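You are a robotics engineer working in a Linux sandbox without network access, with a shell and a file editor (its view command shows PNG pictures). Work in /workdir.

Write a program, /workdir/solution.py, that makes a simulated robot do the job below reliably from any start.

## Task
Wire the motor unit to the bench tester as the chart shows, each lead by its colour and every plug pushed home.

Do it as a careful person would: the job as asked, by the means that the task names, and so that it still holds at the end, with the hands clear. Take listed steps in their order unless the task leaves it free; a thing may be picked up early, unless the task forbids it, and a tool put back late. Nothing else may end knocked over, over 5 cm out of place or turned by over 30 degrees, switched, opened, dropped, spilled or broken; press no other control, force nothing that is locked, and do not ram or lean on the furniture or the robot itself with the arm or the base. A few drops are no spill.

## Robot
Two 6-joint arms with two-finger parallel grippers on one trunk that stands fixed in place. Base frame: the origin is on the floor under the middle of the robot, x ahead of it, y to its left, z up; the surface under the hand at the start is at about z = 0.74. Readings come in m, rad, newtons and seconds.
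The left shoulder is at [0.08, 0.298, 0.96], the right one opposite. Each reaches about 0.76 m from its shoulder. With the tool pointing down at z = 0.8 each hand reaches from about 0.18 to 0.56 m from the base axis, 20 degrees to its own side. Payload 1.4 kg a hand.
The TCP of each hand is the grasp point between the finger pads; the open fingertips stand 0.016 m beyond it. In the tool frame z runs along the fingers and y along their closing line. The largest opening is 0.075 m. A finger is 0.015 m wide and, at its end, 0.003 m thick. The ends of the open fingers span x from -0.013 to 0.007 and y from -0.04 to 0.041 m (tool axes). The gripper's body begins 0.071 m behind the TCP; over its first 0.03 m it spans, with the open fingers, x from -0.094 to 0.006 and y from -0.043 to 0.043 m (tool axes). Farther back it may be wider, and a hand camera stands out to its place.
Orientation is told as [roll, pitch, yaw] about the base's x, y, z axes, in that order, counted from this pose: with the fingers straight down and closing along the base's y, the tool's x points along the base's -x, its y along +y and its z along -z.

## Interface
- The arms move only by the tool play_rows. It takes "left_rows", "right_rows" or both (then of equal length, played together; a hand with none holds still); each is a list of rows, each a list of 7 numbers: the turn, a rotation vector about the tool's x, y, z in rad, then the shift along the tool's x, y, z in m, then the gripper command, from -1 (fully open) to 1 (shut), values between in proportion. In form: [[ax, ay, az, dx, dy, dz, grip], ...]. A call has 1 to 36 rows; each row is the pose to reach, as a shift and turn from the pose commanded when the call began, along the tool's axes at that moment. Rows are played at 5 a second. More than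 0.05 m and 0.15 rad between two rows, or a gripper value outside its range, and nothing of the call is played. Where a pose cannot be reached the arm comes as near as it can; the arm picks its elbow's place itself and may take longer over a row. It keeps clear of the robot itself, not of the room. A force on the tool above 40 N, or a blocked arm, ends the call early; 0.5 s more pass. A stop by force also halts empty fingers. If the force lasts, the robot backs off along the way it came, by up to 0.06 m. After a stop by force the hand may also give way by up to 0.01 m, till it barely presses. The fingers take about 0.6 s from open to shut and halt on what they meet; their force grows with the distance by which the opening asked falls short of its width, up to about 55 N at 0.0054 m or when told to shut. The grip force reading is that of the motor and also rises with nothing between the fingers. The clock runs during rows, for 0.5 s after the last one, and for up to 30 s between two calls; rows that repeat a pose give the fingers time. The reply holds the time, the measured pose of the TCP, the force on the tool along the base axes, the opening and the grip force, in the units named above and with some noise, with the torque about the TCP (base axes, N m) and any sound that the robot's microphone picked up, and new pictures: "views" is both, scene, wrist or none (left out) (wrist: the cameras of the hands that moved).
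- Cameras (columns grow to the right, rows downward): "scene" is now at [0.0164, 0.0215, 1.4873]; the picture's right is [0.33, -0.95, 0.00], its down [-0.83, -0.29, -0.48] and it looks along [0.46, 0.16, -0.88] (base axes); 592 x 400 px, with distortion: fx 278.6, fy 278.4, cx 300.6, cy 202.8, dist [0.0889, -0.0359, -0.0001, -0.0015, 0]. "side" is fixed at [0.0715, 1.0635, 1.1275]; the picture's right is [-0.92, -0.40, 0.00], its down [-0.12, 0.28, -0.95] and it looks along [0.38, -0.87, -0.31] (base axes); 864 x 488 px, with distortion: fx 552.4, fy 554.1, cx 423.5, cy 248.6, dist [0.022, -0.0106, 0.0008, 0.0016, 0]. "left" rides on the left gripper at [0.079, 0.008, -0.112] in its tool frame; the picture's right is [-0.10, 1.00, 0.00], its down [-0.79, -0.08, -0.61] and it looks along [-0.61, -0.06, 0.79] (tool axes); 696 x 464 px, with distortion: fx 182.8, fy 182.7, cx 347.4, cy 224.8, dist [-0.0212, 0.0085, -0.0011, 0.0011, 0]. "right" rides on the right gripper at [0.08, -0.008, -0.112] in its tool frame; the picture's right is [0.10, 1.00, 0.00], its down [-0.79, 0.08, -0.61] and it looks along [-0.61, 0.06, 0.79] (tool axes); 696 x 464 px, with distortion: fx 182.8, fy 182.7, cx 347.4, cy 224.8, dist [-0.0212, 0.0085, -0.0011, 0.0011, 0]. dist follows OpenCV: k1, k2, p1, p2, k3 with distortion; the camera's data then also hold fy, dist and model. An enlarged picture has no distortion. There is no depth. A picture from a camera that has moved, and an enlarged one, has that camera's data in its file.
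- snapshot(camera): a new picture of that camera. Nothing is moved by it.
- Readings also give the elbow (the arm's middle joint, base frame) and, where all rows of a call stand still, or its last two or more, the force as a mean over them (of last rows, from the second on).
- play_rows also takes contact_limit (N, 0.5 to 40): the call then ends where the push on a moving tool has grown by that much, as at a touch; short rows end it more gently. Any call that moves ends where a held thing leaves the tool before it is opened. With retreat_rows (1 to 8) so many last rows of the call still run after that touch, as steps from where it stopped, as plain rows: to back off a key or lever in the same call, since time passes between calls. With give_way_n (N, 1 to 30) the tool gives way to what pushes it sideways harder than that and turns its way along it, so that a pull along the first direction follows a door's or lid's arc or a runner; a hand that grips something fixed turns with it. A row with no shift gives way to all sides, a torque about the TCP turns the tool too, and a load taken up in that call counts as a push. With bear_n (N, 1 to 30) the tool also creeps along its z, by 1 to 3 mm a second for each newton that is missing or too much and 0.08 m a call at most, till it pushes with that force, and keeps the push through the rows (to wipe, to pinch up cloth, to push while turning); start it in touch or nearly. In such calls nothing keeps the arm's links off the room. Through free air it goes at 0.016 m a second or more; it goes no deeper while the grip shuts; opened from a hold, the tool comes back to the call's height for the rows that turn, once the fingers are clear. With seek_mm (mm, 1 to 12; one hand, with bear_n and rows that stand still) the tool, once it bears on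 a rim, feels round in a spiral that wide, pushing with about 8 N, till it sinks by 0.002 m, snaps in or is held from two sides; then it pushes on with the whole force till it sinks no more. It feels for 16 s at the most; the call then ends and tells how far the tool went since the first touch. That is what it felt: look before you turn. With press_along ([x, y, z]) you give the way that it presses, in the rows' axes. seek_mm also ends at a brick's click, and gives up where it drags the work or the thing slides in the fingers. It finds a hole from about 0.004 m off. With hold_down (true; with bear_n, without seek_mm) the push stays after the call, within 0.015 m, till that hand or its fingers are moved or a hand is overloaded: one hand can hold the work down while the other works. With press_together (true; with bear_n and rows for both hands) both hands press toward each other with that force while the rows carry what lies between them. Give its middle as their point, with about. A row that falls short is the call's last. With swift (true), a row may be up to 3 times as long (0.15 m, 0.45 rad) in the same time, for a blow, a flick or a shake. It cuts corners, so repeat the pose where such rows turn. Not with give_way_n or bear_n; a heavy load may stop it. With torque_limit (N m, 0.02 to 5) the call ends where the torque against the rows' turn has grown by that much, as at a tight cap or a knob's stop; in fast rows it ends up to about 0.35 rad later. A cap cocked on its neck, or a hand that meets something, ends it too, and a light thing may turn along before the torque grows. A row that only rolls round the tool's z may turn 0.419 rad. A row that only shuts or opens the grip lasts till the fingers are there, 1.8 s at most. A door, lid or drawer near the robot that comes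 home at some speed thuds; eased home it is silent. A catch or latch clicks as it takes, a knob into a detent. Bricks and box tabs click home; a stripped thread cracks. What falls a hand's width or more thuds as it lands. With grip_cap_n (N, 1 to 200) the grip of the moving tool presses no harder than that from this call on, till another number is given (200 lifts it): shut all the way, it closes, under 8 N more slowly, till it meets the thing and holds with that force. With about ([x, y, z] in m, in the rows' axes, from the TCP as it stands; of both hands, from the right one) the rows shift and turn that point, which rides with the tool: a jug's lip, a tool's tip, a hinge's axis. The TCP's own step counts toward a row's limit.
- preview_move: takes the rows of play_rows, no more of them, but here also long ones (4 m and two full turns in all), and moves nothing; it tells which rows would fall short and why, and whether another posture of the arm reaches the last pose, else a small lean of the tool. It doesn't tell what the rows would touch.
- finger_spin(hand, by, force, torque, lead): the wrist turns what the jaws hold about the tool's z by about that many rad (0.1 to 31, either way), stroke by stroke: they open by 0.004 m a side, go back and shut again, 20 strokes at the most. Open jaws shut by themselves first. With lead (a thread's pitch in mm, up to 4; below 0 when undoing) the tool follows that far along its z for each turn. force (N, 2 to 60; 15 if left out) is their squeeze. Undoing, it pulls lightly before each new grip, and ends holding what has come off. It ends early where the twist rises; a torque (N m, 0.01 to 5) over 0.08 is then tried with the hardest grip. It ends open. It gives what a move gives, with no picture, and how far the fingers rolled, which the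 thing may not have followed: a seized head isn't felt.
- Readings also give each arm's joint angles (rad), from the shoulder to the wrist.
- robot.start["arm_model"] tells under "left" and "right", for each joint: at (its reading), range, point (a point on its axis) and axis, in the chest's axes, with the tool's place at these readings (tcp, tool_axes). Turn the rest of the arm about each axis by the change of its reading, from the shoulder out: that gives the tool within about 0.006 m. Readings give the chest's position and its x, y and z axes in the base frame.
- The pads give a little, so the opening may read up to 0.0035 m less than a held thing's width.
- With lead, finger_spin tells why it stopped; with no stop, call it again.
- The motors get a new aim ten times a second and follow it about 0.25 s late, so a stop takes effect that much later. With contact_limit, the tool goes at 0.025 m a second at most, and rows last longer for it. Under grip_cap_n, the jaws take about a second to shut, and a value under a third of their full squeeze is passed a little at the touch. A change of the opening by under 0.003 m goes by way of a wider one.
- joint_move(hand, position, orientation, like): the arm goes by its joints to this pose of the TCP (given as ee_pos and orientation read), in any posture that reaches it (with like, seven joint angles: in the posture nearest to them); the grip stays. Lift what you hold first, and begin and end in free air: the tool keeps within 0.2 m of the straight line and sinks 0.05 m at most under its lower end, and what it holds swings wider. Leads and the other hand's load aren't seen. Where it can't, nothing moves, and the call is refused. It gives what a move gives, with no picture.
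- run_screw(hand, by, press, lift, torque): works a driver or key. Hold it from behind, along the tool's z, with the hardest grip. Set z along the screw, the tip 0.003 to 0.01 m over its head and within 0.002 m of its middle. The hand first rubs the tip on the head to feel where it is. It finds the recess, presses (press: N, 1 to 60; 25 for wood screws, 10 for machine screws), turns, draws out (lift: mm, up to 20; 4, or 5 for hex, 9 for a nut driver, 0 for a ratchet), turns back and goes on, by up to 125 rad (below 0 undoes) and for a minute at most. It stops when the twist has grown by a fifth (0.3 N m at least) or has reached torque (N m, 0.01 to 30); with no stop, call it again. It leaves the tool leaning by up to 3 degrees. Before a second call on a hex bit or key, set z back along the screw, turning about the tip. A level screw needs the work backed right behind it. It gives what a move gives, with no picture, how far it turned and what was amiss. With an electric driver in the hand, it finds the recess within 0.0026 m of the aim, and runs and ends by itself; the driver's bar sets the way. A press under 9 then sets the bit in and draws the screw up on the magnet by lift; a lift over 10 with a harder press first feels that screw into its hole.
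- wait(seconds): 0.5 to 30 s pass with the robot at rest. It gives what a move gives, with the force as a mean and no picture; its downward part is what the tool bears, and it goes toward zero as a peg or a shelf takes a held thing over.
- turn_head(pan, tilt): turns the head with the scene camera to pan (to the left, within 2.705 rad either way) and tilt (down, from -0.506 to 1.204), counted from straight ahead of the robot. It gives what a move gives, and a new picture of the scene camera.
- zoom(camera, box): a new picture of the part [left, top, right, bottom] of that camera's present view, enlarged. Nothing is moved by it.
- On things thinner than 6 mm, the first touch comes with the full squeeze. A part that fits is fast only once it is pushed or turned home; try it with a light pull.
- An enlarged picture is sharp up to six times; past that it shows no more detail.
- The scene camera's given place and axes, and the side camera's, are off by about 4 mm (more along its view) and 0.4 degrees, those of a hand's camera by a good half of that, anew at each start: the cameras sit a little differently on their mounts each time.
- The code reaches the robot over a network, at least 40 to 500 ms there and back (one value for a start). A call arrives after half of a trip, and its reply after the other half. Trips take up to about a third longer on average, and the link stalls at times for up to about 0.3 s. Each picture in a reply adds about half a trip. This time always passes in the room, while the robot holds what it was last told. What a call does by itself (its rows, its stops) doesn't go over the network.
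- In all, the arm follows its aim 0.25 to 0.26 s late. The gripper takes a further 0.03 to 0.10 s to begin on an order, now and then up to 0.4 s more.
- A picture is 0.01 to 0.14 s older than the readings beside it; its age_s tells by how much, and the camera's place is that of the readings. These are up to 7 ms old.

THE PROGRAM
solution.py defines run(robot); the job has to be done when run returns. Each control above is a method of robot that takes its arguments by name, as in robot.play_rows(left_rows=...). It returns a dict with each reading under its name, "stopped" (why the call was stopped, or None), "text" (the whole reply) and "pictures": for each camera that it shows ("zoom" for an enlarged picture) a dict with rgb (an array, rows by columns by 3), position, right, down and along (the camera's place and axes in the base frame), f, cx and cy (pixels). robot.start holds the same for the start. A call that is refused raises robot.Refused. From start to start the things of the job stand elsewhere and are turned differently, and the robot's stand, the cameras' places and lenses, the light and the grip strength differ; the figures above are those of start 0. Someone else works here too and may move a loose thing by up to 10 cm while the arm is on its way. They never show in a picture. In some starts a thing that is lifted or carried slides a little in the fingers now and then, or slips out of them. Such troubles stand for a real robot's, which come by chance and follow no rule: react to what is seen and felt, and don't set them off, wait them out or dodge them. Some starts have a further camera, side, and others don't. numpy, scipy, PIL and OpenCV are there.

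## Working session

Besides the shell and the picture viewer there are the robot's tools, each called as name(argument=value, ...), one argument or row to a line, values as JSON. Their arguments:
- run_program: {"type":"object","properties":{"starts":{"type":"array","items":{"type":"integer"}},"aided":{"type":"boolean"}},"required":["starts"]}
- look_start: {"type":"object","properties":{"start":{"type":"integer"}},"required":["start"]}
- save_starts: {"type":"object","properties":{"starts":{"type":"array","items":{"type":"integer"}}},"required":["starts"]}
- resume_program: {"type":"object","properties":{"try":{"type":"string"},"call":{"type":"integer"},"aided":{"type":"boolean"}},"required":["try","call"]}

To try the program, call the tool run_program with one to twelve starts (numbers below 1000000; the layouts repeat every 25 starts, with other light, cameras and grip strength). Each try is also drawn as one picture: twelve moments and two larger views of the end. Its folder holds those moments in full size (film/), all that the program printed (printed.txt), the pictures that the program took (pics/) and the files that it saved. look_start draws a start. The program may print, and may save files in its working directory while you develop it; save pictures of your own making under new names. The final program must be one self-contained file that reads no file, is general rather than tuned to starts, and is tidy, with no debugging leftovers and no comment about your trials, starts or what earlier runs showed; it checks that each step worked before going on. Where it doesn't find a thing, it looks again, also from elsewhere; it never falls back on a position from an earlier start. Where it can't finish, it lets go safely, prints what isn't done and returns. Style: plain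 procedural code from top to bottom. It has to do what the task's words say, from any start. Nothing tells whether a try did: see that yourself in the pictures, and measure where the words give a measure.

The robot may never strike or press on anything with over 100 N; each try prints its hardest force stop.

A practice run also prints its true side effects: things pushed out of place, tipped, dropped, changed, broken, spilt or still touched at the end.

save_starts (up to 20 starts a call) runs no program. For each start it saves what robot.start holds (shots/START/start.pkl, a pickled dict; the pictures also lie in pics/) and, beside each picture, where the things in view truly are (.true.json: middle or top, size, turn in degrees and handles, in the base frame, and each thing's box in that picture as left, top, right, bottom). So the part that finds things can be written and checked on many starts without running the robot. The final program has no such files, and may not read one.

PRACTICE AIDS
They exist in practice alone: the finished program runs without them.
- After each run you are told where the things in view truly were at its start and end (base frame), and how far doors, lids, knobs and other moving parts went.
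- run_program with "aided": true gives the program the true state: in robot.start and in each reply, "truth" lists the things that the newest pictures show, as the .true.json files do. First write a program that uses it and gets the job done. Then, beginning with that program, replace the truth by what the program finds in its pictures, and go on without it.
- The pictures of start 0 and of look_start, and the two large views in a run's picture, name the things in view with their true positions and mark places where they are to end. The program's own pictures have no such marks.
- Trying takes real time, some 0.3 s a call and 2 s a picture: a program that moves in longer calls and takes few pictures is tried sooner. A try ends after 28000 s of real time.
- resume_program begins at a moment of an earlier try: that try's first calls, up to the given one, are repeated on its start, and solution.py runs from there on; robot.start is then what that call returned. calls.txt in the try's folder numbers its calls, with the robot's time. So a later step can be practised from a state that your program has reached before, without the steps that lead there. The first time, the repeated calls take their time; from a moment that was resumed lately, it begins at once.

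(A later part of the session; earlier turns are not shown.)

```bash
cd /workdir && ls && cat lib0.py exh.py exc.py vis0.py
```

```text
ex1.py
ex2.py
ex3.py
ex4.py
ex5.py
ex6.py
ex7.py
exc.py
exh.py
ident.py
kin.py
lib0.py
meas.py
mont.py
pics
runs
shots
solution.py
start0
t1.py
t2.py
t3.py
t4.py
t5.py
t6.py
tmp
vis0.py
vis1.py
vis2.py
import numpy as np, cv2, pickle
from scipy.spatial.transform import Rotation as Rot
R0 = np.diag([-1., 1., -1.])
def rpy2R(o): return Rot.from_euler('xyz', o).as_matrix() @ R0
def R2rpy(R): return Rot.from_matrix(R @ R0).as_euler('xyz')
def hand_R(yaw, tilt): return rpy2R([0, -tilt, yaw])
def pose(r, h): return np.array(r[h + '_ee_pos']), rpy2R(r[h + '_orientation'])
def rows_to(p0, R0_, p1, R1, g, step=0.03, astep=0.12, hold=1):
    d = R0_.T @ (p1 - p0); w = Rot.from_matrix(R0_.T @ R1).as_rotvec()
    n = int(max(1, np.ceil(np.linalg.norm(d) / step), np.ceil(np.linalg.norm(w) / astep)))
    rows = [list(w * k / n) + list(d * k / n) + [g] for k in range(1, n + 1)]
    return [[float(x) for x in r] for r in rows + [rows[-1]] * hold]
def project(pic, P):
    P = np.atleast_2d(P) - pic['position']
    Q = np.c_[P @ pic['right'], P @ pic['down'], P @ pic['along']]
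    K = np.array([[pic['f'], 0, pic['cx']], [0, pic.get('fy', pic['f']), pic['cy']], [0, 0, 1]])
    return cv2.projectPoints(Q, np.zeros(3), np.zeros(3), K, np.array(pic.get('dist', np.zeros(5)), float))[0][:, 0]
LOG=[]
st={}
def call(name,**k):
    r=getattr(st['robot'],name)(**k)
    LOG.append((name,k,r))
    if 'left_ee_pos' in r:
        st['r']=r
        h=st.get('h','left')
        print(len(LOG),name,{a:b for a,b in k.items() if 'rows' not in a},'stop',r['stopped'],'|',*[r[h+'_'+x] for x in('ee_pos','orientation','force','torque','grip_width','grip_force')])
        extra=[l for l in r['text'].split('\n') if not l.startswith(('time','left','right','chest','head'))]
        if extra: print('    ',extra)
    else: print(len(LOG),name,k,r['text'][:300])
    return r
def go(h,p,R,g=-1,step=0.03,hold=1,**k):
    st['h']=h
    p0,Rr=pose(st['r'],h)
    return call('play_rows',**{h+'_rows':rows_to(p0,Rr,np.array(p),R,g,step=step,hold=hold)},**k)
def rel(h,d,g,n=1,hold=1,w=(0,0,0),**k):
    st['h']=h
    p0,Rr=pose(st['r'],h)
    d=Rr.T@np.array(d,float); w=Rr.T@np.array(w,float)
    rows=[[float(x) for x in np.r_[w*i/n,d*i/n,g]] for i in range(1,n+1)]
    return call('play_rows',**{h+'_rows':rows+[rows[-1]]*hold},**k)
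def zoom_at(cam,P,w,pic):
    u,v=project(pic,P)[0]; H,W=pic['rgb'].shape[:2]; h=w*H/W
    u=np.clip(u,w,W-w);v=np.clip(v,h,H-h)
    return call('zoom',camera=cam,box=[int(u-w),int(v-h),int(u+w),int(v+h)])
def begin(robot):
    st['robot']=robot;st['r']=robot.start
def save(): pickle.dump(LOG,open('log.pkl','wb'))
np.set_printoptions(precision=4,suppress=True,linewidth=200)
T=np.radians(43)
def look(h,P,w=58):
    pic=dict(robot_pic[h]); p,R=pose(st['r'],h)
    mp,mR=mount[h]; pic['position']=p+R@mp
    pic['right'],pic['down'],pic['along']=(R@mR).T
    return zoom_at(h,P,w,pic)['pictures']['zoom']
mount={};robot_pic={}
def setup(robot):
    begin(robot)
    for h in('left','right'):
        pic=robot.start['pictures'][h];p,R=pose(robot.start,h)
        mount[h]=(R.T@(pic['position']-p),R.T@np.c_[pic['right'],pic['down'],pic['along']]);robot_pic[h]=pic
from scipy.optimize import least_squares
from scipy.ndimage import map_coordinates
UP=np.array([0.,0.,1.])
PLUG_R=0.0075
BARREL=[(0.014,0.0069),(0.0134,0.0075),(-0.0125,0.0075),(-0.014,0.0063)]
HUES={'red':0,'yellow':44,'green':135,'blue':220}
def unit(v): return v/np.linalg.norm(v,axis=-1,keepdims=True)
def proj(pic,P):
    P=np.asarray(P)-pic['position']
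    z=np.maximum(P@pic['along'],1e-3); x=P@pic['right']/z; y=P@pic['down']/z
    if 'dist' in pic:
        k1,k2,p1,p2=pic['dist'][:4]; r2=np.minimum(x*x+y*y,6); k=1+k1*r2+k2*r2*r2
        x,y=x*k+2*p1*x*y+p2*(r2+2*x*x),y*k+p1*(r2+2*y*y)+2*p2*x*y
    return np.stack([pic['f']*x+pic['cx'],pic.get('fy',pic['f'])*y+pic['cy']],-1)
def rays(p,uv):
    K = np.array([[p['f'], 0, p['cx']], [0, p.get('fy', p['f']), p['cy']], [0, 0, 1]])
    n=cv2.undistortPoints(np.array(uv,float).reshape(-1,1,2),K,np.array(p.get('dist',np.zeros(5)),float))[:,0]
    return unit(n[:,:1]*p['right']+n[:,1:]*p['down']+p['along'])
def sample(img,uv):
    uv=np.asarray(uv,np.float32)
    out=cv2.remap(img,uv[...,0].reshape(uv.shape[0],-1),uv[...,1].reshape(uv.shape[0],-1),cv2.INTER_LINEAR,borderMode=cv2.BORDER_REPLICATE)
    return out.reshape(uv.shape[:-1]+img.shape[2:])
def colour_mask(rgb,colour):
    hsv=cv2.cvtColor(cv2.GaussianBlur(rgb.astype(np.float32),(0,0),0.8),cv2.COLOR_RGB2HSV)
    dh=np.abs((hsv[...,0]-HUES[colour]+180)%360-180)
    tol={'red':16,'yellow':13,'green':35,'blue':25}[colour]
    smin={'red':.5,'yellow':.6,'green':.38,'blue':.42}[colour]
    return (dh<tol)&(hsv[...,1]>smin)&(hsv[...,2]*hsv[...,1]>14)
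def direction(yaw,pitch): return np.array([np.cos(yaw)*np.cos(pitch),np.sin(yaw)*np.cos(pitch),np.sin(pitch)])
ANG=np.linspace(0,2*np.pi,48,endpoint=False)
def outline(pic,c,d,prof=None):
    a=unit(np.cross(UP,d)); b=np.cross(d,a)
    ring=np.cos(ANG)[:,None]*a+np.sin(ANG)[:,None]*b
    uv=proj(pic,np.concatenate([c+s*d+r*ring for s,r in (prof or BARREL)]))
    return uv[cv2.convexHull(uv.astype(np.float32),returnPoints=False)[:,0]]
def sides(poly):
    e=np.roll(poly,-1,0)-poly; L=np.linalg.norm(e,axis=1)+1e-9
    return e,L,np.c_[e[:,1],-e[:,0]]/L[:,None]
def outside(poly,pts):
    _,L,n=sides(poly); ok=L>0.05
    return (pts@n[ok].T-np.sum(n[ok]*poly[ok],1)).max(1)
def barrel_edges(img,mask,poly,reach,count=120):
    e,L,n=sides(poly); cum=np.r_[0,np.cumsum(L)]
    s=(np.arange(count)+.5)/count*cum[-1]; k=np.searchsorted(cum,s)-1
    p=poly[k]+e[k]*((s-cum[k])/L[k])[:,None]; n=n[k]
    t=np.arange(-reach-3,reach+3.01,0.5)
    pts=p[:,None]+t[None,:,None]*n[:,None]
    col=sample(img,pts); m=sample(mask,pts)
    grad=np.linalg.norm(col[:,7:-5]-col[:,5:-7],axis=2)
    score=grad*m[:,1:-11]*(1-m[:,11:-1])
    j=np.clip(score.argmax(1),1,score.shape[1]-2); i=np.arange(count)
    a,b,c=grad[i,j-1],grad[i,j],grad[i,j+1]
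    off=np.clip((a-c)/(2*np.minimum(a-2*b+c,-1e-6)),-1,1)
    good=score[i,j]>3
    return (p+(t[j+6]+0.5*off)[:,None]*n)[good]
def fit_barrel(pic,colour,x0,sigma,prof=None):
    img=cv2.GaussianBlur(pic['rgb'].astype(np.float32),(0,0),0.7)
    mask=colour_mask(pic['rgb'],colour).astype(np.float32)
    x0=np.array(x0,float); x=x0.copy()
    rpx=pic['f']*PLUG_R/((x[:3]-pic['position'])@pic['along'])
    for frac in (0.7,0.4,0.2,0.08):
        reach=max(2,round(frac*rpx))
        pts=barrel_edges(img,mask,outline(pic,x[:3],direction(*x[3:]),prof),reach)
        if len(pts)<20: return x,0,pts
        sc=max(0.4,reach/6)
        def res(x):
            r=outside(outline(pic,x[:3],direction(*x[3:]),prof),pts)/sc
            return np.r_[np.sign(r)*np.sqrt(np.log1p(r*r))*0.5,(x-x0)/sigma]
        x=least_squares(res,x,x_scale=[1e-3,1e-3,1e-3,.02,.02],diff_step=None,jac=lambda x:np.array([(res(x+h)-res(x-h))/(2*h.sum()) for h in np.diag([2e-5]*3+[5e-4]*2)]).T,max_nfev=15).x
    r=outside(outline(pic,x[:3],direction(*x[3:]),prof),pts)
    return x,np.sum(np.abs(r)<max(0.8,0.03*rpx))/120,pts
def draw(pic,x,pts,k=3,prof=None):
    poly=outline(pic,x[:3],direction(*x[3:]),prof)
    im=cv2.resize(pic['rgb'][:,:,::-1],None,fx=k,fy=k,interpolation=cv2.INTER_CUBIC)
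    cv2.polylines(im,[np.round(((poly+.5)*k-.5)*16).astype(np.int32)],True,(255,0,255),1,cv2.LINE_AA,4)
    for p in pts: cv2.circle(im,tuple(np.round((p+.5)*k-.5).astype(int)),1,(255,255,0),-1)
    lo=np.maximum(poly.min(0)*k-40,0).astype(int);hi=(poly.max(0)*k+40).astype(int)
    return im[lo[1]:hi[1],lo[0]:hi[0]]
```

```bash
cd /workdir && cat vis1.py vis2.py ex4.py
```

```text
SOCKET_Z=0.778
PITCH=0.0485
MM=0.0004
def grey(pic): return pic['rgb'].astype(np.float32).mean(2)
def at_height(pic,uv,z):
    d=rays(pic,uv); return pic['position']+d*((z-pic['position'][2])/d[:,2:])
def find_rings(pic):
    g=grey(pic); s=0.0018*pic['f']/0.9
    dog=cv2.GaussianBlur(g,(0,0),2*s)-cv2.GaussianBlur(g,(0,0),0.6*s)
    v,u=np.nonzero((dog==cv2.dilate(dog,np.ones((5,5))))&(dog>2))
    P=at_height(pic,np.c_[u,v],SOCKET_Z)
    a=np.linspace(0,2*np.pi,16,endpoint=False)
    circle=np.c_[0*a,np.cos(a),np.sin(a)]
    g=cv2.GaussianBlur(g,(0,0),0.6)
    ring=sample(g,proj(pic,P[:,None]+0.0062*circle))
    hole=sample(g,proj(pic,P[:,None]+0.001*circle)).mean(1)
    score=(ring.mean(1)-hole)/(ring.std(1)+0.05*ring.mean(1))
    return P[score>3.5],score[score>3.5]
def find_rows(P,score):
    rows=[]
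    for i in range(len(P)):
        for j in range(len(P)):
            step=(P[j]-P[i])/3
            if abs(np.linalg.norm(step)/PITCH-1)>0.12 or step[1]>-0.8*PITCH: continue
            dist=np.linalg.norm(P[:,None]-(P[i]+np.arange(4)[:,None]*step),axis=2)
            if dist.min(0).max()<0.0025:
                k=dist.argmin(0); rows.append((score[k].min(),P[k]))
    return sorted(rows,key=lambda r:-r[0])
def face_points(face,yz):
    o,R=face; yz=np.asarray(yz)
    return o+yz[...,:1]*R[:,1]+yz[...,1:]*R[:,2]
def grid(y0,y1,z0,z1,step):
    return np.stack(np.meshgrid(np.arange(y1,y0-step/2,-step),np.arange(z1,z0-step/2,-step)),-1)
def peak(m):
    r,c=np.unravel_index(m.argmax(),m.shape)
    if not(0<r<m.shape[0]-1 and 0<c<m.shape[1]-1): return np.array([c,r],float),0.
    f=lambda a,b,c:(a-c)/(2*min(a-2*b+c,-1e-9))
    return np.array([c+f(*m[r,c-1:c+2]),r+f(*m[r-1:r+2,c])]),float(m[r,c])
SOCKET_Y=PITCH*np.array([1.5,0.5,-0.5,-1.5])
def face_from_rings(pic,P):
    g=grey(pic)
    for _ in range(3):
        left=unit((P[0]-P[3])*[1,1,0]); R=np.c_[np.cross(left,UP),left,UP]
        Q=[]
        for p in P:
            a=sample(g,proj(pic,face_points((p,R),grid(-.011,.011,-.011,.011,2e-4))))
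            n=a.shape[0]; m=12; t=a[::-1,::-1][m:-m,m:-m].copy()
            yy,xx=np.mgrid[:n-2*m,:n-2*m]-(n-2*m-1)/2
            w=(np.hypot(xx,yy)<n/2-m).astype(np.float32)
            sh=(peak(cv2.matchTemplate(a,t,cv2.TM_CCOEFF_NORMED,mask=w))[0]-m)/2*2e-4
            Q.append(face_points((p,R),-sh))
        P=at_height(pic,proj(pic,np.array(Q)),SOCKET_Z)
    return P,R
FACE=(-0.100,0.100,-0.034,0.040)
HALF=14
def flatten(img):
    return np.log(cv2.GaussianBlur(img,(0,0),1.0)+8)
def learn_face(pic,P):
    P,R=face_from_rings(pic,P)
    k=3*PITCH/np.linalg.norm(P[0]-P[3])
    face=(pic['position']+k*(P.mean(0)-pic['position']),R)
    yz=grid(*FACE,MM)
    img=flatten(sample(grey(pic),proj(pic,face_points(face,yz))))
    inner=np.zeros(img.shape,np.uint8); inner[HALF:-HALF,HALF:-HALF]=1
    eig=cv2.cornerMinEigenVal(img,2*HALF-3,3)
    spots=[]; eig=eig*inner; top=eig.max()
    while eig.max()>0.03*top:
        r,c=np.unravel_index(eig.argmax(),eig.shape); spots.append((c,r)); cv2.circle(eig,(int(c),int(r)),12,0,-1)
    spots=np.array(spots)
    return dict(face=face,img=img,spots=spots,yz=yz[spots[:,1],spots[:,0]])
def match_maps(pic,box,face,reach,shrink=1):
    m=reach*MM
    yz=grid(FACE[0]-m,FACE[1]+m,FACE[2]-m,FACE[3]+m,MM)
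    img=sample(grey(pic),proj(pic,face_points(face,yz)))
    img=flatten(cv2.GaussianBlur(img,(0,0),0.5,sigmaY=1.2))
    maps=[]
    for c,r in box['spots']:
        a=img[r-HALF:r+HALF+2*reach+1:shrink,c-HALF:c+HALF+2*reach+1:shrink]
        t=box['img'][r-HALF:r+HALF+1:shrink,c-HALF:c+HALF+1:shrink]
        maps.append(cv2.matchTemplate(np.ascontiguousarray(a),np.ascontiguousarray(t),cv2.TM_CCOEFF_NORMED))
    return np.array(maps)
def moved(face,x,about):
    Rx=Rot.from_rotvec(x[3:]).as_matrix()
    return about+Rx@(face[0]-about)+x[:3],Rx@face[1]
def see_face(pic,box,guess,coarse=True):
    face=guess; cam=pic['position']
    if coarse:
        maps=match_maps(pic,box,face,100,2)
        vote=sum(cv2.dilate(np.clip(m-0.6,0,1)**2,np.ones((7,7))) for m in maps)
        sh=(peak(cv2.GaussianBlur(vote,(0,0),2))[0]*2-100)*MM
        face=(face_points(face,-sh),face[1])
    for reach,soft,least in ((24,2e-3,.8),(14,1e-3,.8),(8,4e-4,.82),(4,1.5e-4,.85),(3,1.5e-4,.85)):
        found=[peak(m) for m in match_maps(pic,box,face,reach)]
        ok=np.array([q>least for _,q in found])
        if ok.sum()<6: return None,0,None
        yz=box['yz'][ok]; seen=yz-(np.array([s for s,_ in found])[ok]-reach)*MM
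        d=unit(face_points(face,seen)-cam)
        def miss(x):
            o,R=moved(face,x,cam)
            hit=cam+d*((o-cam)@R[:,0]/(d@R[:,0]))[:,None]
            return (hit-o)@R[:,1:]-yz
        def res(x):
            r=miss(x)/soft; n=np.linalg.norm(r,axis=1,keepdims=True)+1e-9
            o,R=moved(face,x,cam)
            return np.r_[(r*np.sqrt(np.log1p(n*n))/n).ravel(),Rot.from_matrix(R@guess[1].T).as_rotvec()/0.1,(o-guess[0])/0.03]
        x=least_squares(res,np.zeros(6),x_scale=[1e-3]*3+[1e-2]*3,max_nfev=30).x
        err=np.linalg.norm(miss(x),axis=1); face=moved(face,x,cam)
    return face,int(np.sum(err<4e-4)),(yz,err)
def draw_face(pic,box,face,info):
    yz=grid(*FACE,MM)
    a=sample(grey(pic),proj(pic,face_points(face,yz)))
    n=lambda x:np.clip((x-np.percentile(x,2))/(np.percentile(x,99.5)-np.percentile(x,2)),0,1)*255
    im=np.dstack([n(flatten(a)),n(flatten(a)),n(box['img'])]).astype(np.uint8).copy()
    for p,e in zip(*info): cv2.circle(im,(int((FACE[1]-p[0])/MM),int((FACE[3]-p[1])/MM)),2,(0,255,0) if e<4e-4 else (255,0,255),-1)
    return im
def blob_near(pic,colour,P):
    m=colour_mask(pic['rgb'],colour).astype(np.uint8)
    r=pic['f']*PLUG_R/((P-pic['position'])@pic['along'])
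    k=int(r*0.9)|1
    m=cv2.morphologyEx(m,cv2.MORPH_OPEN,cv2.getStructuringElement(cv2.MORPH_ELLIPSE,(k,k)))
    n,lab,stt,cen=cv2.connectedComponentsWithStats(m)
    uv=proj(pic,P)
    i=1+np.argmin(np.linalg.norm(cen[1:]-uv,axis=1))
    c=pic['position']+rays(pic,cen[i])[0]*np.linalg.norm(P-pic['position'])
    return c
np.set_printoptions(precision=4,suppress=True,linewidth=200)
T=np.radians(43)
def look(h,P,w=58):
    pic=dict(robot_pic[h]); p,R=pose(st['r'],h)
    mp,mR=mount[h]; pic['position']=p+R@mp
    pic['right'],pic['down'],pic['along']=(R@mR).T
    return zoom_at(h,P,w,pic)['pictures']['zoom']
mount={};robot_pic={}
def setup(robot):
    begin(robot)
    for h in('left','right'):
        pic=robot.start['pictures'][h];p,R=pose(robot.start,h)
        mount[h]=(R.T@(pic['position']-p),R.T@np.c_[pic['right'],pic['down'],pic['along']]);robot_pic[h]=pic
def run(robot):
    setup(robot)
    side=robot.start['pictures']['side']
    go('left',[0.22,0.60,1.0],hand_R(0.8,0.))
    pic=robot.start['pictures']['scene']
    p=zoom_at('scene',[0.52,0.458,0.78],50,pic)['pictures']['zoom']
    box=learn_face(p,find_rows(*find_rings(p))[0][1])
    h='left';col='yellow';c=np.array([0.479,0.593,0.7475]);yaw=np.radians(62)
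    d=direction(yaw,0);R=hand_R(yaw,T)
    go(h,c-0.03*d+[0,0,0.12],R,g=0.15)
    go(h,c-0.02*d+[0,0,0.05],R,g=0.15)
    for up in(0.012,0,None):
        pic=look(h,c)
        x,q,pts=fit_barrel(pic,col,np.r_[blob_near(pic,col,c),yaw,0],np.array([.02,.02,.02,.3,.1]))
        c=x[:3];p,Rr=pose(st['r'],h)
        print('plug',c,np.degrees(x[3:]),q,'rel',(c-p)@np.c_[d,np.cross(UP,d),UP])
        if up is None: break
        go(h,c-0.010*d+[0,0,0.0085+up],R,g=0.15,step=0.01,hold=2)
    zoom_at('side',c+[0,0,0.01],72,side)
    rel(h,[0,0,0],1,hold=3)
    for dz in (0,0.03):
        if dz: rel(h,[0,0,dz],1,n=3);c=c+[0,0,dz]
        pic=look(h,c)
        x,q,pts=fit_barrel(pic,col,np.r_[c,yaw,0],np.array([.02,.02,.02,.3,.1]))
        p,Rr=pose(st['r'],h)
        print('plug',x[:3],np.degrees(x[3:]),q,'rel',(x[:3]-p)@np.c_[d,np.cross(UP,d),UP])
    zoom_at('side',c+[0,0,0.01],72,side)
    inh=Rr.T@(x[:3]-p);ind=Rr.T@direction(*x[3:])
    S=face_points(box['face'],[SOCKET_Y[2],0])
    R=hand_R(0,T)
    go(h,S-[0.07,0,-0.02],R,g=1,step=0.015,views='both')
    go(h,S-[0.023+0.02,0,0]-R@inh,R,g=1,step=0.01)
    p,Rr=pose(st['r'],h)
    pic=look(h,p+Rr@inh,116)
    dd=Rr@ind
    x,q,pts=fit_barrel(pic,col,np.r_[p+Rr@inh,np.arctan2(dd[1],dd[0]),np.arcsin(dd[2])],np.array([.02,.02,.02,.3,.1]))
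    print('plug',x[:3],np.degrees(x[3:]),q,'rel',x[:3]-p)
    f,n,info=see_face(pic,box,box['face'])
    print('face',n,f[0],np.degrees(Rot.from_matrix(f[1]).as_rotvec()))
    pic=look(h,p+Rr@inh,58)
    x,q,pts=fit_barrel(pic,col,x,np.array([.02,.02,.02,.3,.1]))
    print('plug',x[:3],np.degrees(x[3:]),q,'rel',x[:3]-p)
    zoom_at('side',S,72,side)
    pickle.dump((box,mount,inh,ind),open('state.pkl','wb'))
    save()
```

```bash
cd /workdir && cat ex7.py kin.py ident.py meas.py mont.py
```

```text
def tr(r,col='yellow'):
    return [(t['centre'],t['yaw'],t['tilt']) for t in r['truth'] if t['name']==col+' plug' and t['centre'][1]>0]
def run(robot):
    begin(robot)
    box,m,inh,ind=pickle.load(open('/workdir/runs/006_start0/state.pkl','rb'));mount.update(m)
    s0=pickle.load(open('/workdir/shots/0/start.pkl','rb'));robot_pic.update(s0['pictures']);side=robot_pic['side']
    h='left';call('wait',seconds=0.5)
    p,Rr=pose(st['r'],h)
    inh=Rr.T@np.array([0.0063,-0.0028,-0.0078]);ind=Rr.T@direction(np.radians(-1),np.radians(1.5))
    def err():
        p,Rr=pose(st['r'],h)
        r=look(h,p+Rr@inh,116)
        f,n,info=see_face(r,box,box['face'])
        tip=p+Rr@(inh+0.023*ind)
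        e=(tip-face_points(f,[SOCKET_Y[2],0]))@f[1]
        print('   TIP',np.round(e*1000,1),tr(LOG[-1][2]))
        return e,f
    for off,seek in(((0.003,0.003),0),((-0.003,-0.003),0),((0.004,0.0),6),((-0.002,-0.004),6)):
        print('=====',off,seek)
        e,f=err()
        p,Rr=pose(st['r'],h)
        go(h,p+f[1]@(np.r_[-0.012,off]-e),hand_R(0,T),1,step=0.005,hold=2)
        e,f=err()
        rel(h,f[1]@(np.r_[-0.004,off]-e),1,n=3,hold=2)
        e,f=err()
        p,Rr=pose(st['r'],h)
        k=dict(seek_mm=seek) if seek else {}
        t=st['r']['time']
        r=rel(h,[0,0,0],1,n=1,hold=14,bear_n=12,press_along=[float(x) for x in Rr.T@f[1][:,0]],**k)
        print('took',r['time']-t)
        e,f=err()
        go(h,p-f[1][:,0]*0.02,Rr,1,step=0.004,hold=2)
    err()
    save()
from lib0 import *
from scipy.optimize import least_squares
IDX=[0,1,3,4,5,6]
def fk(m,q,chest=np.array([0,0,.96])):
    R=np.eye(3);t=np.zeros(3)
    for i in IDX:
        a=np.array(m['axis'][i]);p=np.array(m['point'][i])
        Ri=cv2.Rodrigues(a/np.linalg.norm(a)*(q[i]-m['at'][i]))[0]
        t=t+R@(p-Ri@p);R=R@Ri
    return R@m['tcp']+t+chest,R@np.array(m['tool_axes']).T
def ik(m,p,R,q0=None):
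    rg=np.array(m['range'])[IDX]
    q0=np.array([0,.8,0,1.5,.5,1.57,0]) if q0 is None else np.array(q0)
    def full(x):
        q=np.zeros(7);q[IDX]=x;return q
    def f(x):
        a,B=fk(m,full(x));return np.r_[a-p,0.2*Rot.from_matrix(B@R.T).as_rotvec()]
    s=least_squares(f,np.clip(q0[IDX],rg[:,0]+1e-3,rg[:,1]-1e-3),bounds=(rg[:,0],rg[:,1]))
    return full(s.x),np.linalg.norm(s.fun),np.min(np.minimum(s.x-rg[:,0],rg[:,1]-s.x))
from kin import *
np.set_printoptions(precision=4,suppress=True,linewidth=200)
def jac(m,q):
    p,R=fk(m,q);J=[]
    for i in IDX:
        d=np.zeros(7);d[i]=1e-5;a,B=fk(m,q+d);J.append(np.r_[a-p,Rot.from_matrix(B@R.T).as_rotvec()]/1e-5)
    return np.array(J).T
def chain(s0,logs,h):
    m=s0['arm_model'][h];cp,cR=pose(s0,h);out=[]
    for name,k,r in logs:
        if h+'_rows' in k:
            row=np.array(k[h+'_rows'][-1]);cp=cp+cR@row[3:6];cR=cR@Rot.from_rotvec(row[:3]).as_matrix()
        if h+'_ee_pos' in r:
            p,R=pose(r,h);q=np.array(r[h+'_joint angles'])
            J=jac(m,q);dq=np.linalg.solve(J,np.r_[cp-p,Rot.from_matrix(cR@R.T).as_rotvec()])
            tau=-J.T@np.r_[r[h+'_force'],r[h+'_torque']]
            out.append((q[IDX],dq,tau,cp-p,fk(m,q)[0]-p))
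    return out
if __name__=='__main__':
    s0=pickle.load(open('shots/0/start.pkl','rb'))
    L=sum([pickle.load(open(f'runs/{n}_start0/log.pkl','rb')) for n in('006','007')],[])
    o=chain(s0,L,'left')
    for i,(q,dq,tau,e,fe) in enumerate(o):
        print(np.round((q-o[i-1][0])*1000).astype(int),'| dq',np.round(dq*1000).astype(int),'| tau',np.round(tau,2),np.round(e*1000,1),np.round(fe*1000,1))
    D=np.array([x[1] for x in o[6:]]);Tq=np.array([x[2] for x in o[6:]])
    for j in range(6): print(j,np.polyfit(D[:,j],Tq[:,j],1),np.corrcoef(D[:,j],Tq[:,j])[0,1])
from lib0 import *
import json
def load(path):
    p=json.load(open(path+'.json'))
    for k in ('position','right','down','along'): p[k]=np.array(p[k])
    p['rgb']=cv2.imread(path+'.png')[:,:,::-1].copy()
    return p
def ray(p,uv):
    K = np.array([[p['f'], 0, p['cx']], [0, p.get('fy', p['f']), p['cy']], [0, 0, 1]])
    n=cv2.undistortPoints(np.array(uv,float).reshape(-1,1,2),K,np.array(p.get('dist',np.zeros(5)),float))[:,0]
    d=n[:,:1]*p['right']+n[:,1:]*p['down']+p['along']
    return d/np.linalg.norm(d,axis=1,keepdims=True)
def tri(obs):
    A=np.zeros((3,3));b=np.zeros(3)
    for p,uv in obs:
        d=ray(p,uv)[0];M=np.eye(3)-np.outer(d,d);A+=M;b+=M@p['position']
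    X=np.linalg.solve(A,b)
    return X,[np.linalg.norm(np.cross(X-p['position'],ray(p,uv)[0])) for p,uv in obs]
def onz(p,uv,z):
    d=ray(p,uv);return p['position']+d*((z-p['position'][2])/d[:,2:])
import sys,cv2,numpy as np
def mont(ims,out,cols=2,w=None):
    ims=[cv2.imread(i) if isinstance(i,str) else i for i in ims]
    if w: ims=[cv2.resize(i,(w,int(i.shape[0]*w/i.shape[1])),interpolation=cv2.INTER_AREA) for i in ims]
    H=max(i.shape[0] for i in ims);W=max(i.shape[1] for i in ims)
    rows=(len(ims)+cols-1)//cols
    M=np.zeros((rows*H,cols*W,3),np.uint8)
    for k,i in enumerate(ims):
        M[k//cols*H:k//cols*H+i.shape[0],k%cols*W:k%cols*W+i.shape[1]]=i
    cv2.imwrite(out,M)
if __name__=='__main__':
    mont(sys.argv[3:],sys.argv[1],int(sys.argv[2]))
```

View /workdir/start0/pics/000_scene.png

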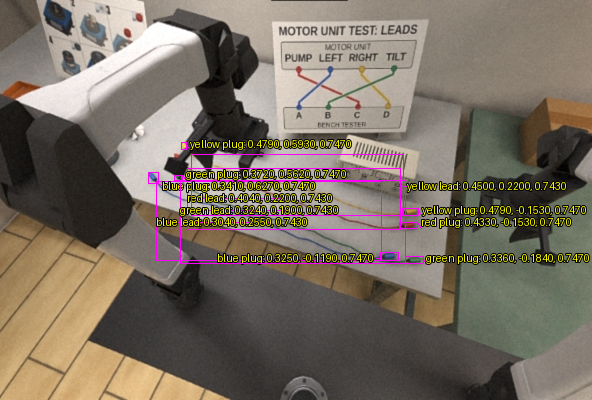

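```bash
cd /workdir && ls runs runs/005_start1/pics runs/006_start0/pics && cat ex3.py | head -40 && cat shots/17/pics/000_scene.true.json | head -c 3000
```

```text
runs:
003_start0
004_start0
005_start1
005_start14
005_start17
005_start21
005_start4
005_start5
005_start6
005_start9
006_start0
007_start0
008_start0
009_start0

runs/005_start1/pics:
000_left.json
000_left.png
000_right.json
000_right.png
000_scene.json
000_scene.png
000_side.json
000_side.png
002_scene.json
002_scene.png
003_zoom.json
003_zoom.png
004_zoom.json
004_zoom.png
005_zoom.json
005_zoom.png
006_zoom.json
006_zoom.png

runs/006_start0/pics:
000_left.json
000_left.png
000_right.json
000_right.png
000_scene.json
000_scene.png
000_side.json
000_side.png
002_zoom.json
002_zoom.png
006_zoom.json
006_zoom.png
008_zoom.json
008_zoom.png
011_zoom.json
011_zoom.png
012_zoom.json
012_zoom.png
015_zoom.json
015_zoom.png
017_zoom.json
017_zoom.png
018_zoom.json
018_zoom.png
019_left.json
019_left.png
019_scene.json
019_scene.png
021_zoom.json
021_zoom.png
022_zoom.json
022_zoom.png
023_zoom.json
023_zoom.png
def run(robot):
    begin(robot)
    rows={}
    for h,s in(('left',1),('right',-1)):
        p0,Rr=pose(st['r'],h)
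        rows[h+'_rows']=rows_to(p0,Rr,np.array([0.12,s*0.62,1.05]),hand_R(s*1.3,0.3),-1,step=0.045,astep=0.14)
    n=max(map(len,rows.values()))
    for k in rows: rows[k]+= [rows[k][-1]]*(n-len(rows[k]))
    call('play_rows',**rows)
    r=call('turn_head',pan=0.15,tilt=0.95); pic=r['pictures']['scene']
    for y in (0.45,0.1,-0.22):
        zoom_at('scene',[0.45,y,0.75],90,pic)
    zoom_at('scene',[0.77,0.05,0.89],100,pic)
    save()
{"time_s": 0.0, "things": [{"name": "red lead", "centre": [0.465, 0.018, 0.743], "corners": [[0.474, -0.337, 0.747], [0.522, 0.343, 0.75], [0.484, 0.326, 0.747], [0.474, -0.337, 0.747]], "top_z": 0.75, "box": [217, 188, 414, 214]}, {"name": "red plug", "centre": [0.543, 0.351, 0.748], "size": [0.015, 0.015, 0.046], "yaw": -68.0, "tilt": 86, "foot_top_z": [0.736, 0.76], "box": [214, 178, 219, 188]}, {"name": "red plug", "centre": [0.48, -0.359, 0.747], "size": [0.015, 0.015, 0.046], "yaw": -166.0, "tilt": 90, "foot_top_z": [0.737, 0.757], "box": [413, 208, 427, 213]}, {"name": "blue lead", "centre": [0.346, 0.009, 0.743], "corners": [[0.375, -0.344, 0.747], [0.375, -0.344, 0.747], [0.355, 0.362, 0.747], [0.355, 0.362, 0.747]], "top_z": 0.747, "box": [199, 229, 421, 247]}, {"name": "blue plug", "centre": [0.365, 0.383, 0.747], "size": [0.015, 0.015, 0.046], "yaw": -26.0, "tilt": 90, "foot_top_z": [0.737, 0.757], "box": [187, 223, 199, 231]}, {"name": "blue plug", "centre": [0.386, -0.364, 0.747], "size": [0.015, 0.015, 0.046], "yaw": -150.0, "tilt": 90, "foot_top_z": [0.737, 0.757], "box": [420, 232, 433, 241]}, {"name": "yellow lead", "centre": [0.506, 0.002, 0.743], "corners": [[0.529, -0.351, 0.747], [0.529, -0.351, 0.747], [0.52, 0.356, 0.747], [0.52, 0.356, 0.747]], "top_z": 0.747, "box": [214, 188, 394, 204]}, {"name": "yellow plug", "centre":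 [0.53, 0.376, 0.747], "size": [0.015, 0.015, 0.046], "yaw": -27.0, "tilt": 90, "foot_top_z": [0.737, 0.757], "box": [204, 182, 214, 189]}, {"name": "yellow plug", "centre": [0.54, -0.371, 0.747], "size": [0.015, 0.015, 0.046], "yaw": -151.0, "tilt": 90, "foot_top_z": [0.737, 0.757], "box": [419, 192, 426, 198]}, {"name": "green lead", "centre": [0.43, 0.1, 0.743], "corners": [[0.409, -0.249, 0.747], [0.515, 0.441, 0.747], [0.515, 0.441, 0.747], [0.409, -0.249, 0.747]], "top_z": 0.747, "box": [190, 188, 388, 231]}, {"name": "green plug", "centre": [0.524, 0.461, 0.747], "size": [0.015, 0.015, 0.046], "yaw": -25.0, "tilt": 90, "foot_top_z": [0.737, 0.757], "box": [179, 182, 191, 188]}, {"name": "green plug", "centre": [0.415, -0.271, 0.747], "size": [0.015, 0.015, 0.046], "yaw": -164.0, "tilt": 90, "foot_top_z": [0.737, 0.757], "box": [388, 223, 401, 229]}, {"name": "outlet guard", "centre": [0.405, 0.62, 0.77], "size": [0.101, 0.101, 0.06], "yaw": -90.0, "tilt": 0, "foot_top_z": [0.74, 0.8], "box": [100, 193, 142, 226]}, {"name": "new impeller", "centre": [0.53, 0.59, 0.752], "size": [0.072, 0.069, 0.025], "yaw": -80.0, "tilt": 0, "foot_top_z": [0.74, 0.765], "box": [137, 173, 160, 190]}]}
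```

```bash
cd /workdir && python3 mont.py tmp/m.png 2 runs/005_start17/pics/002_scene.png runs/005_start17/pics/003_zoom.png runs/005_start17/pics/004_zoom.png runs/005_start17/pics/005_zoom.png runs/005_start17/pics/006_zoom.png runs/005_start17/pics/000_side.png; python3 -c "
import cv2;print(cv2.imread('/workdir/tmp/m.png').shape, cv2.imread('/workdir/runs/005_start17/pics/003_zoom.png').shape)"
```

```text
(1464, 1728, 3) (399, 592, 3)
```

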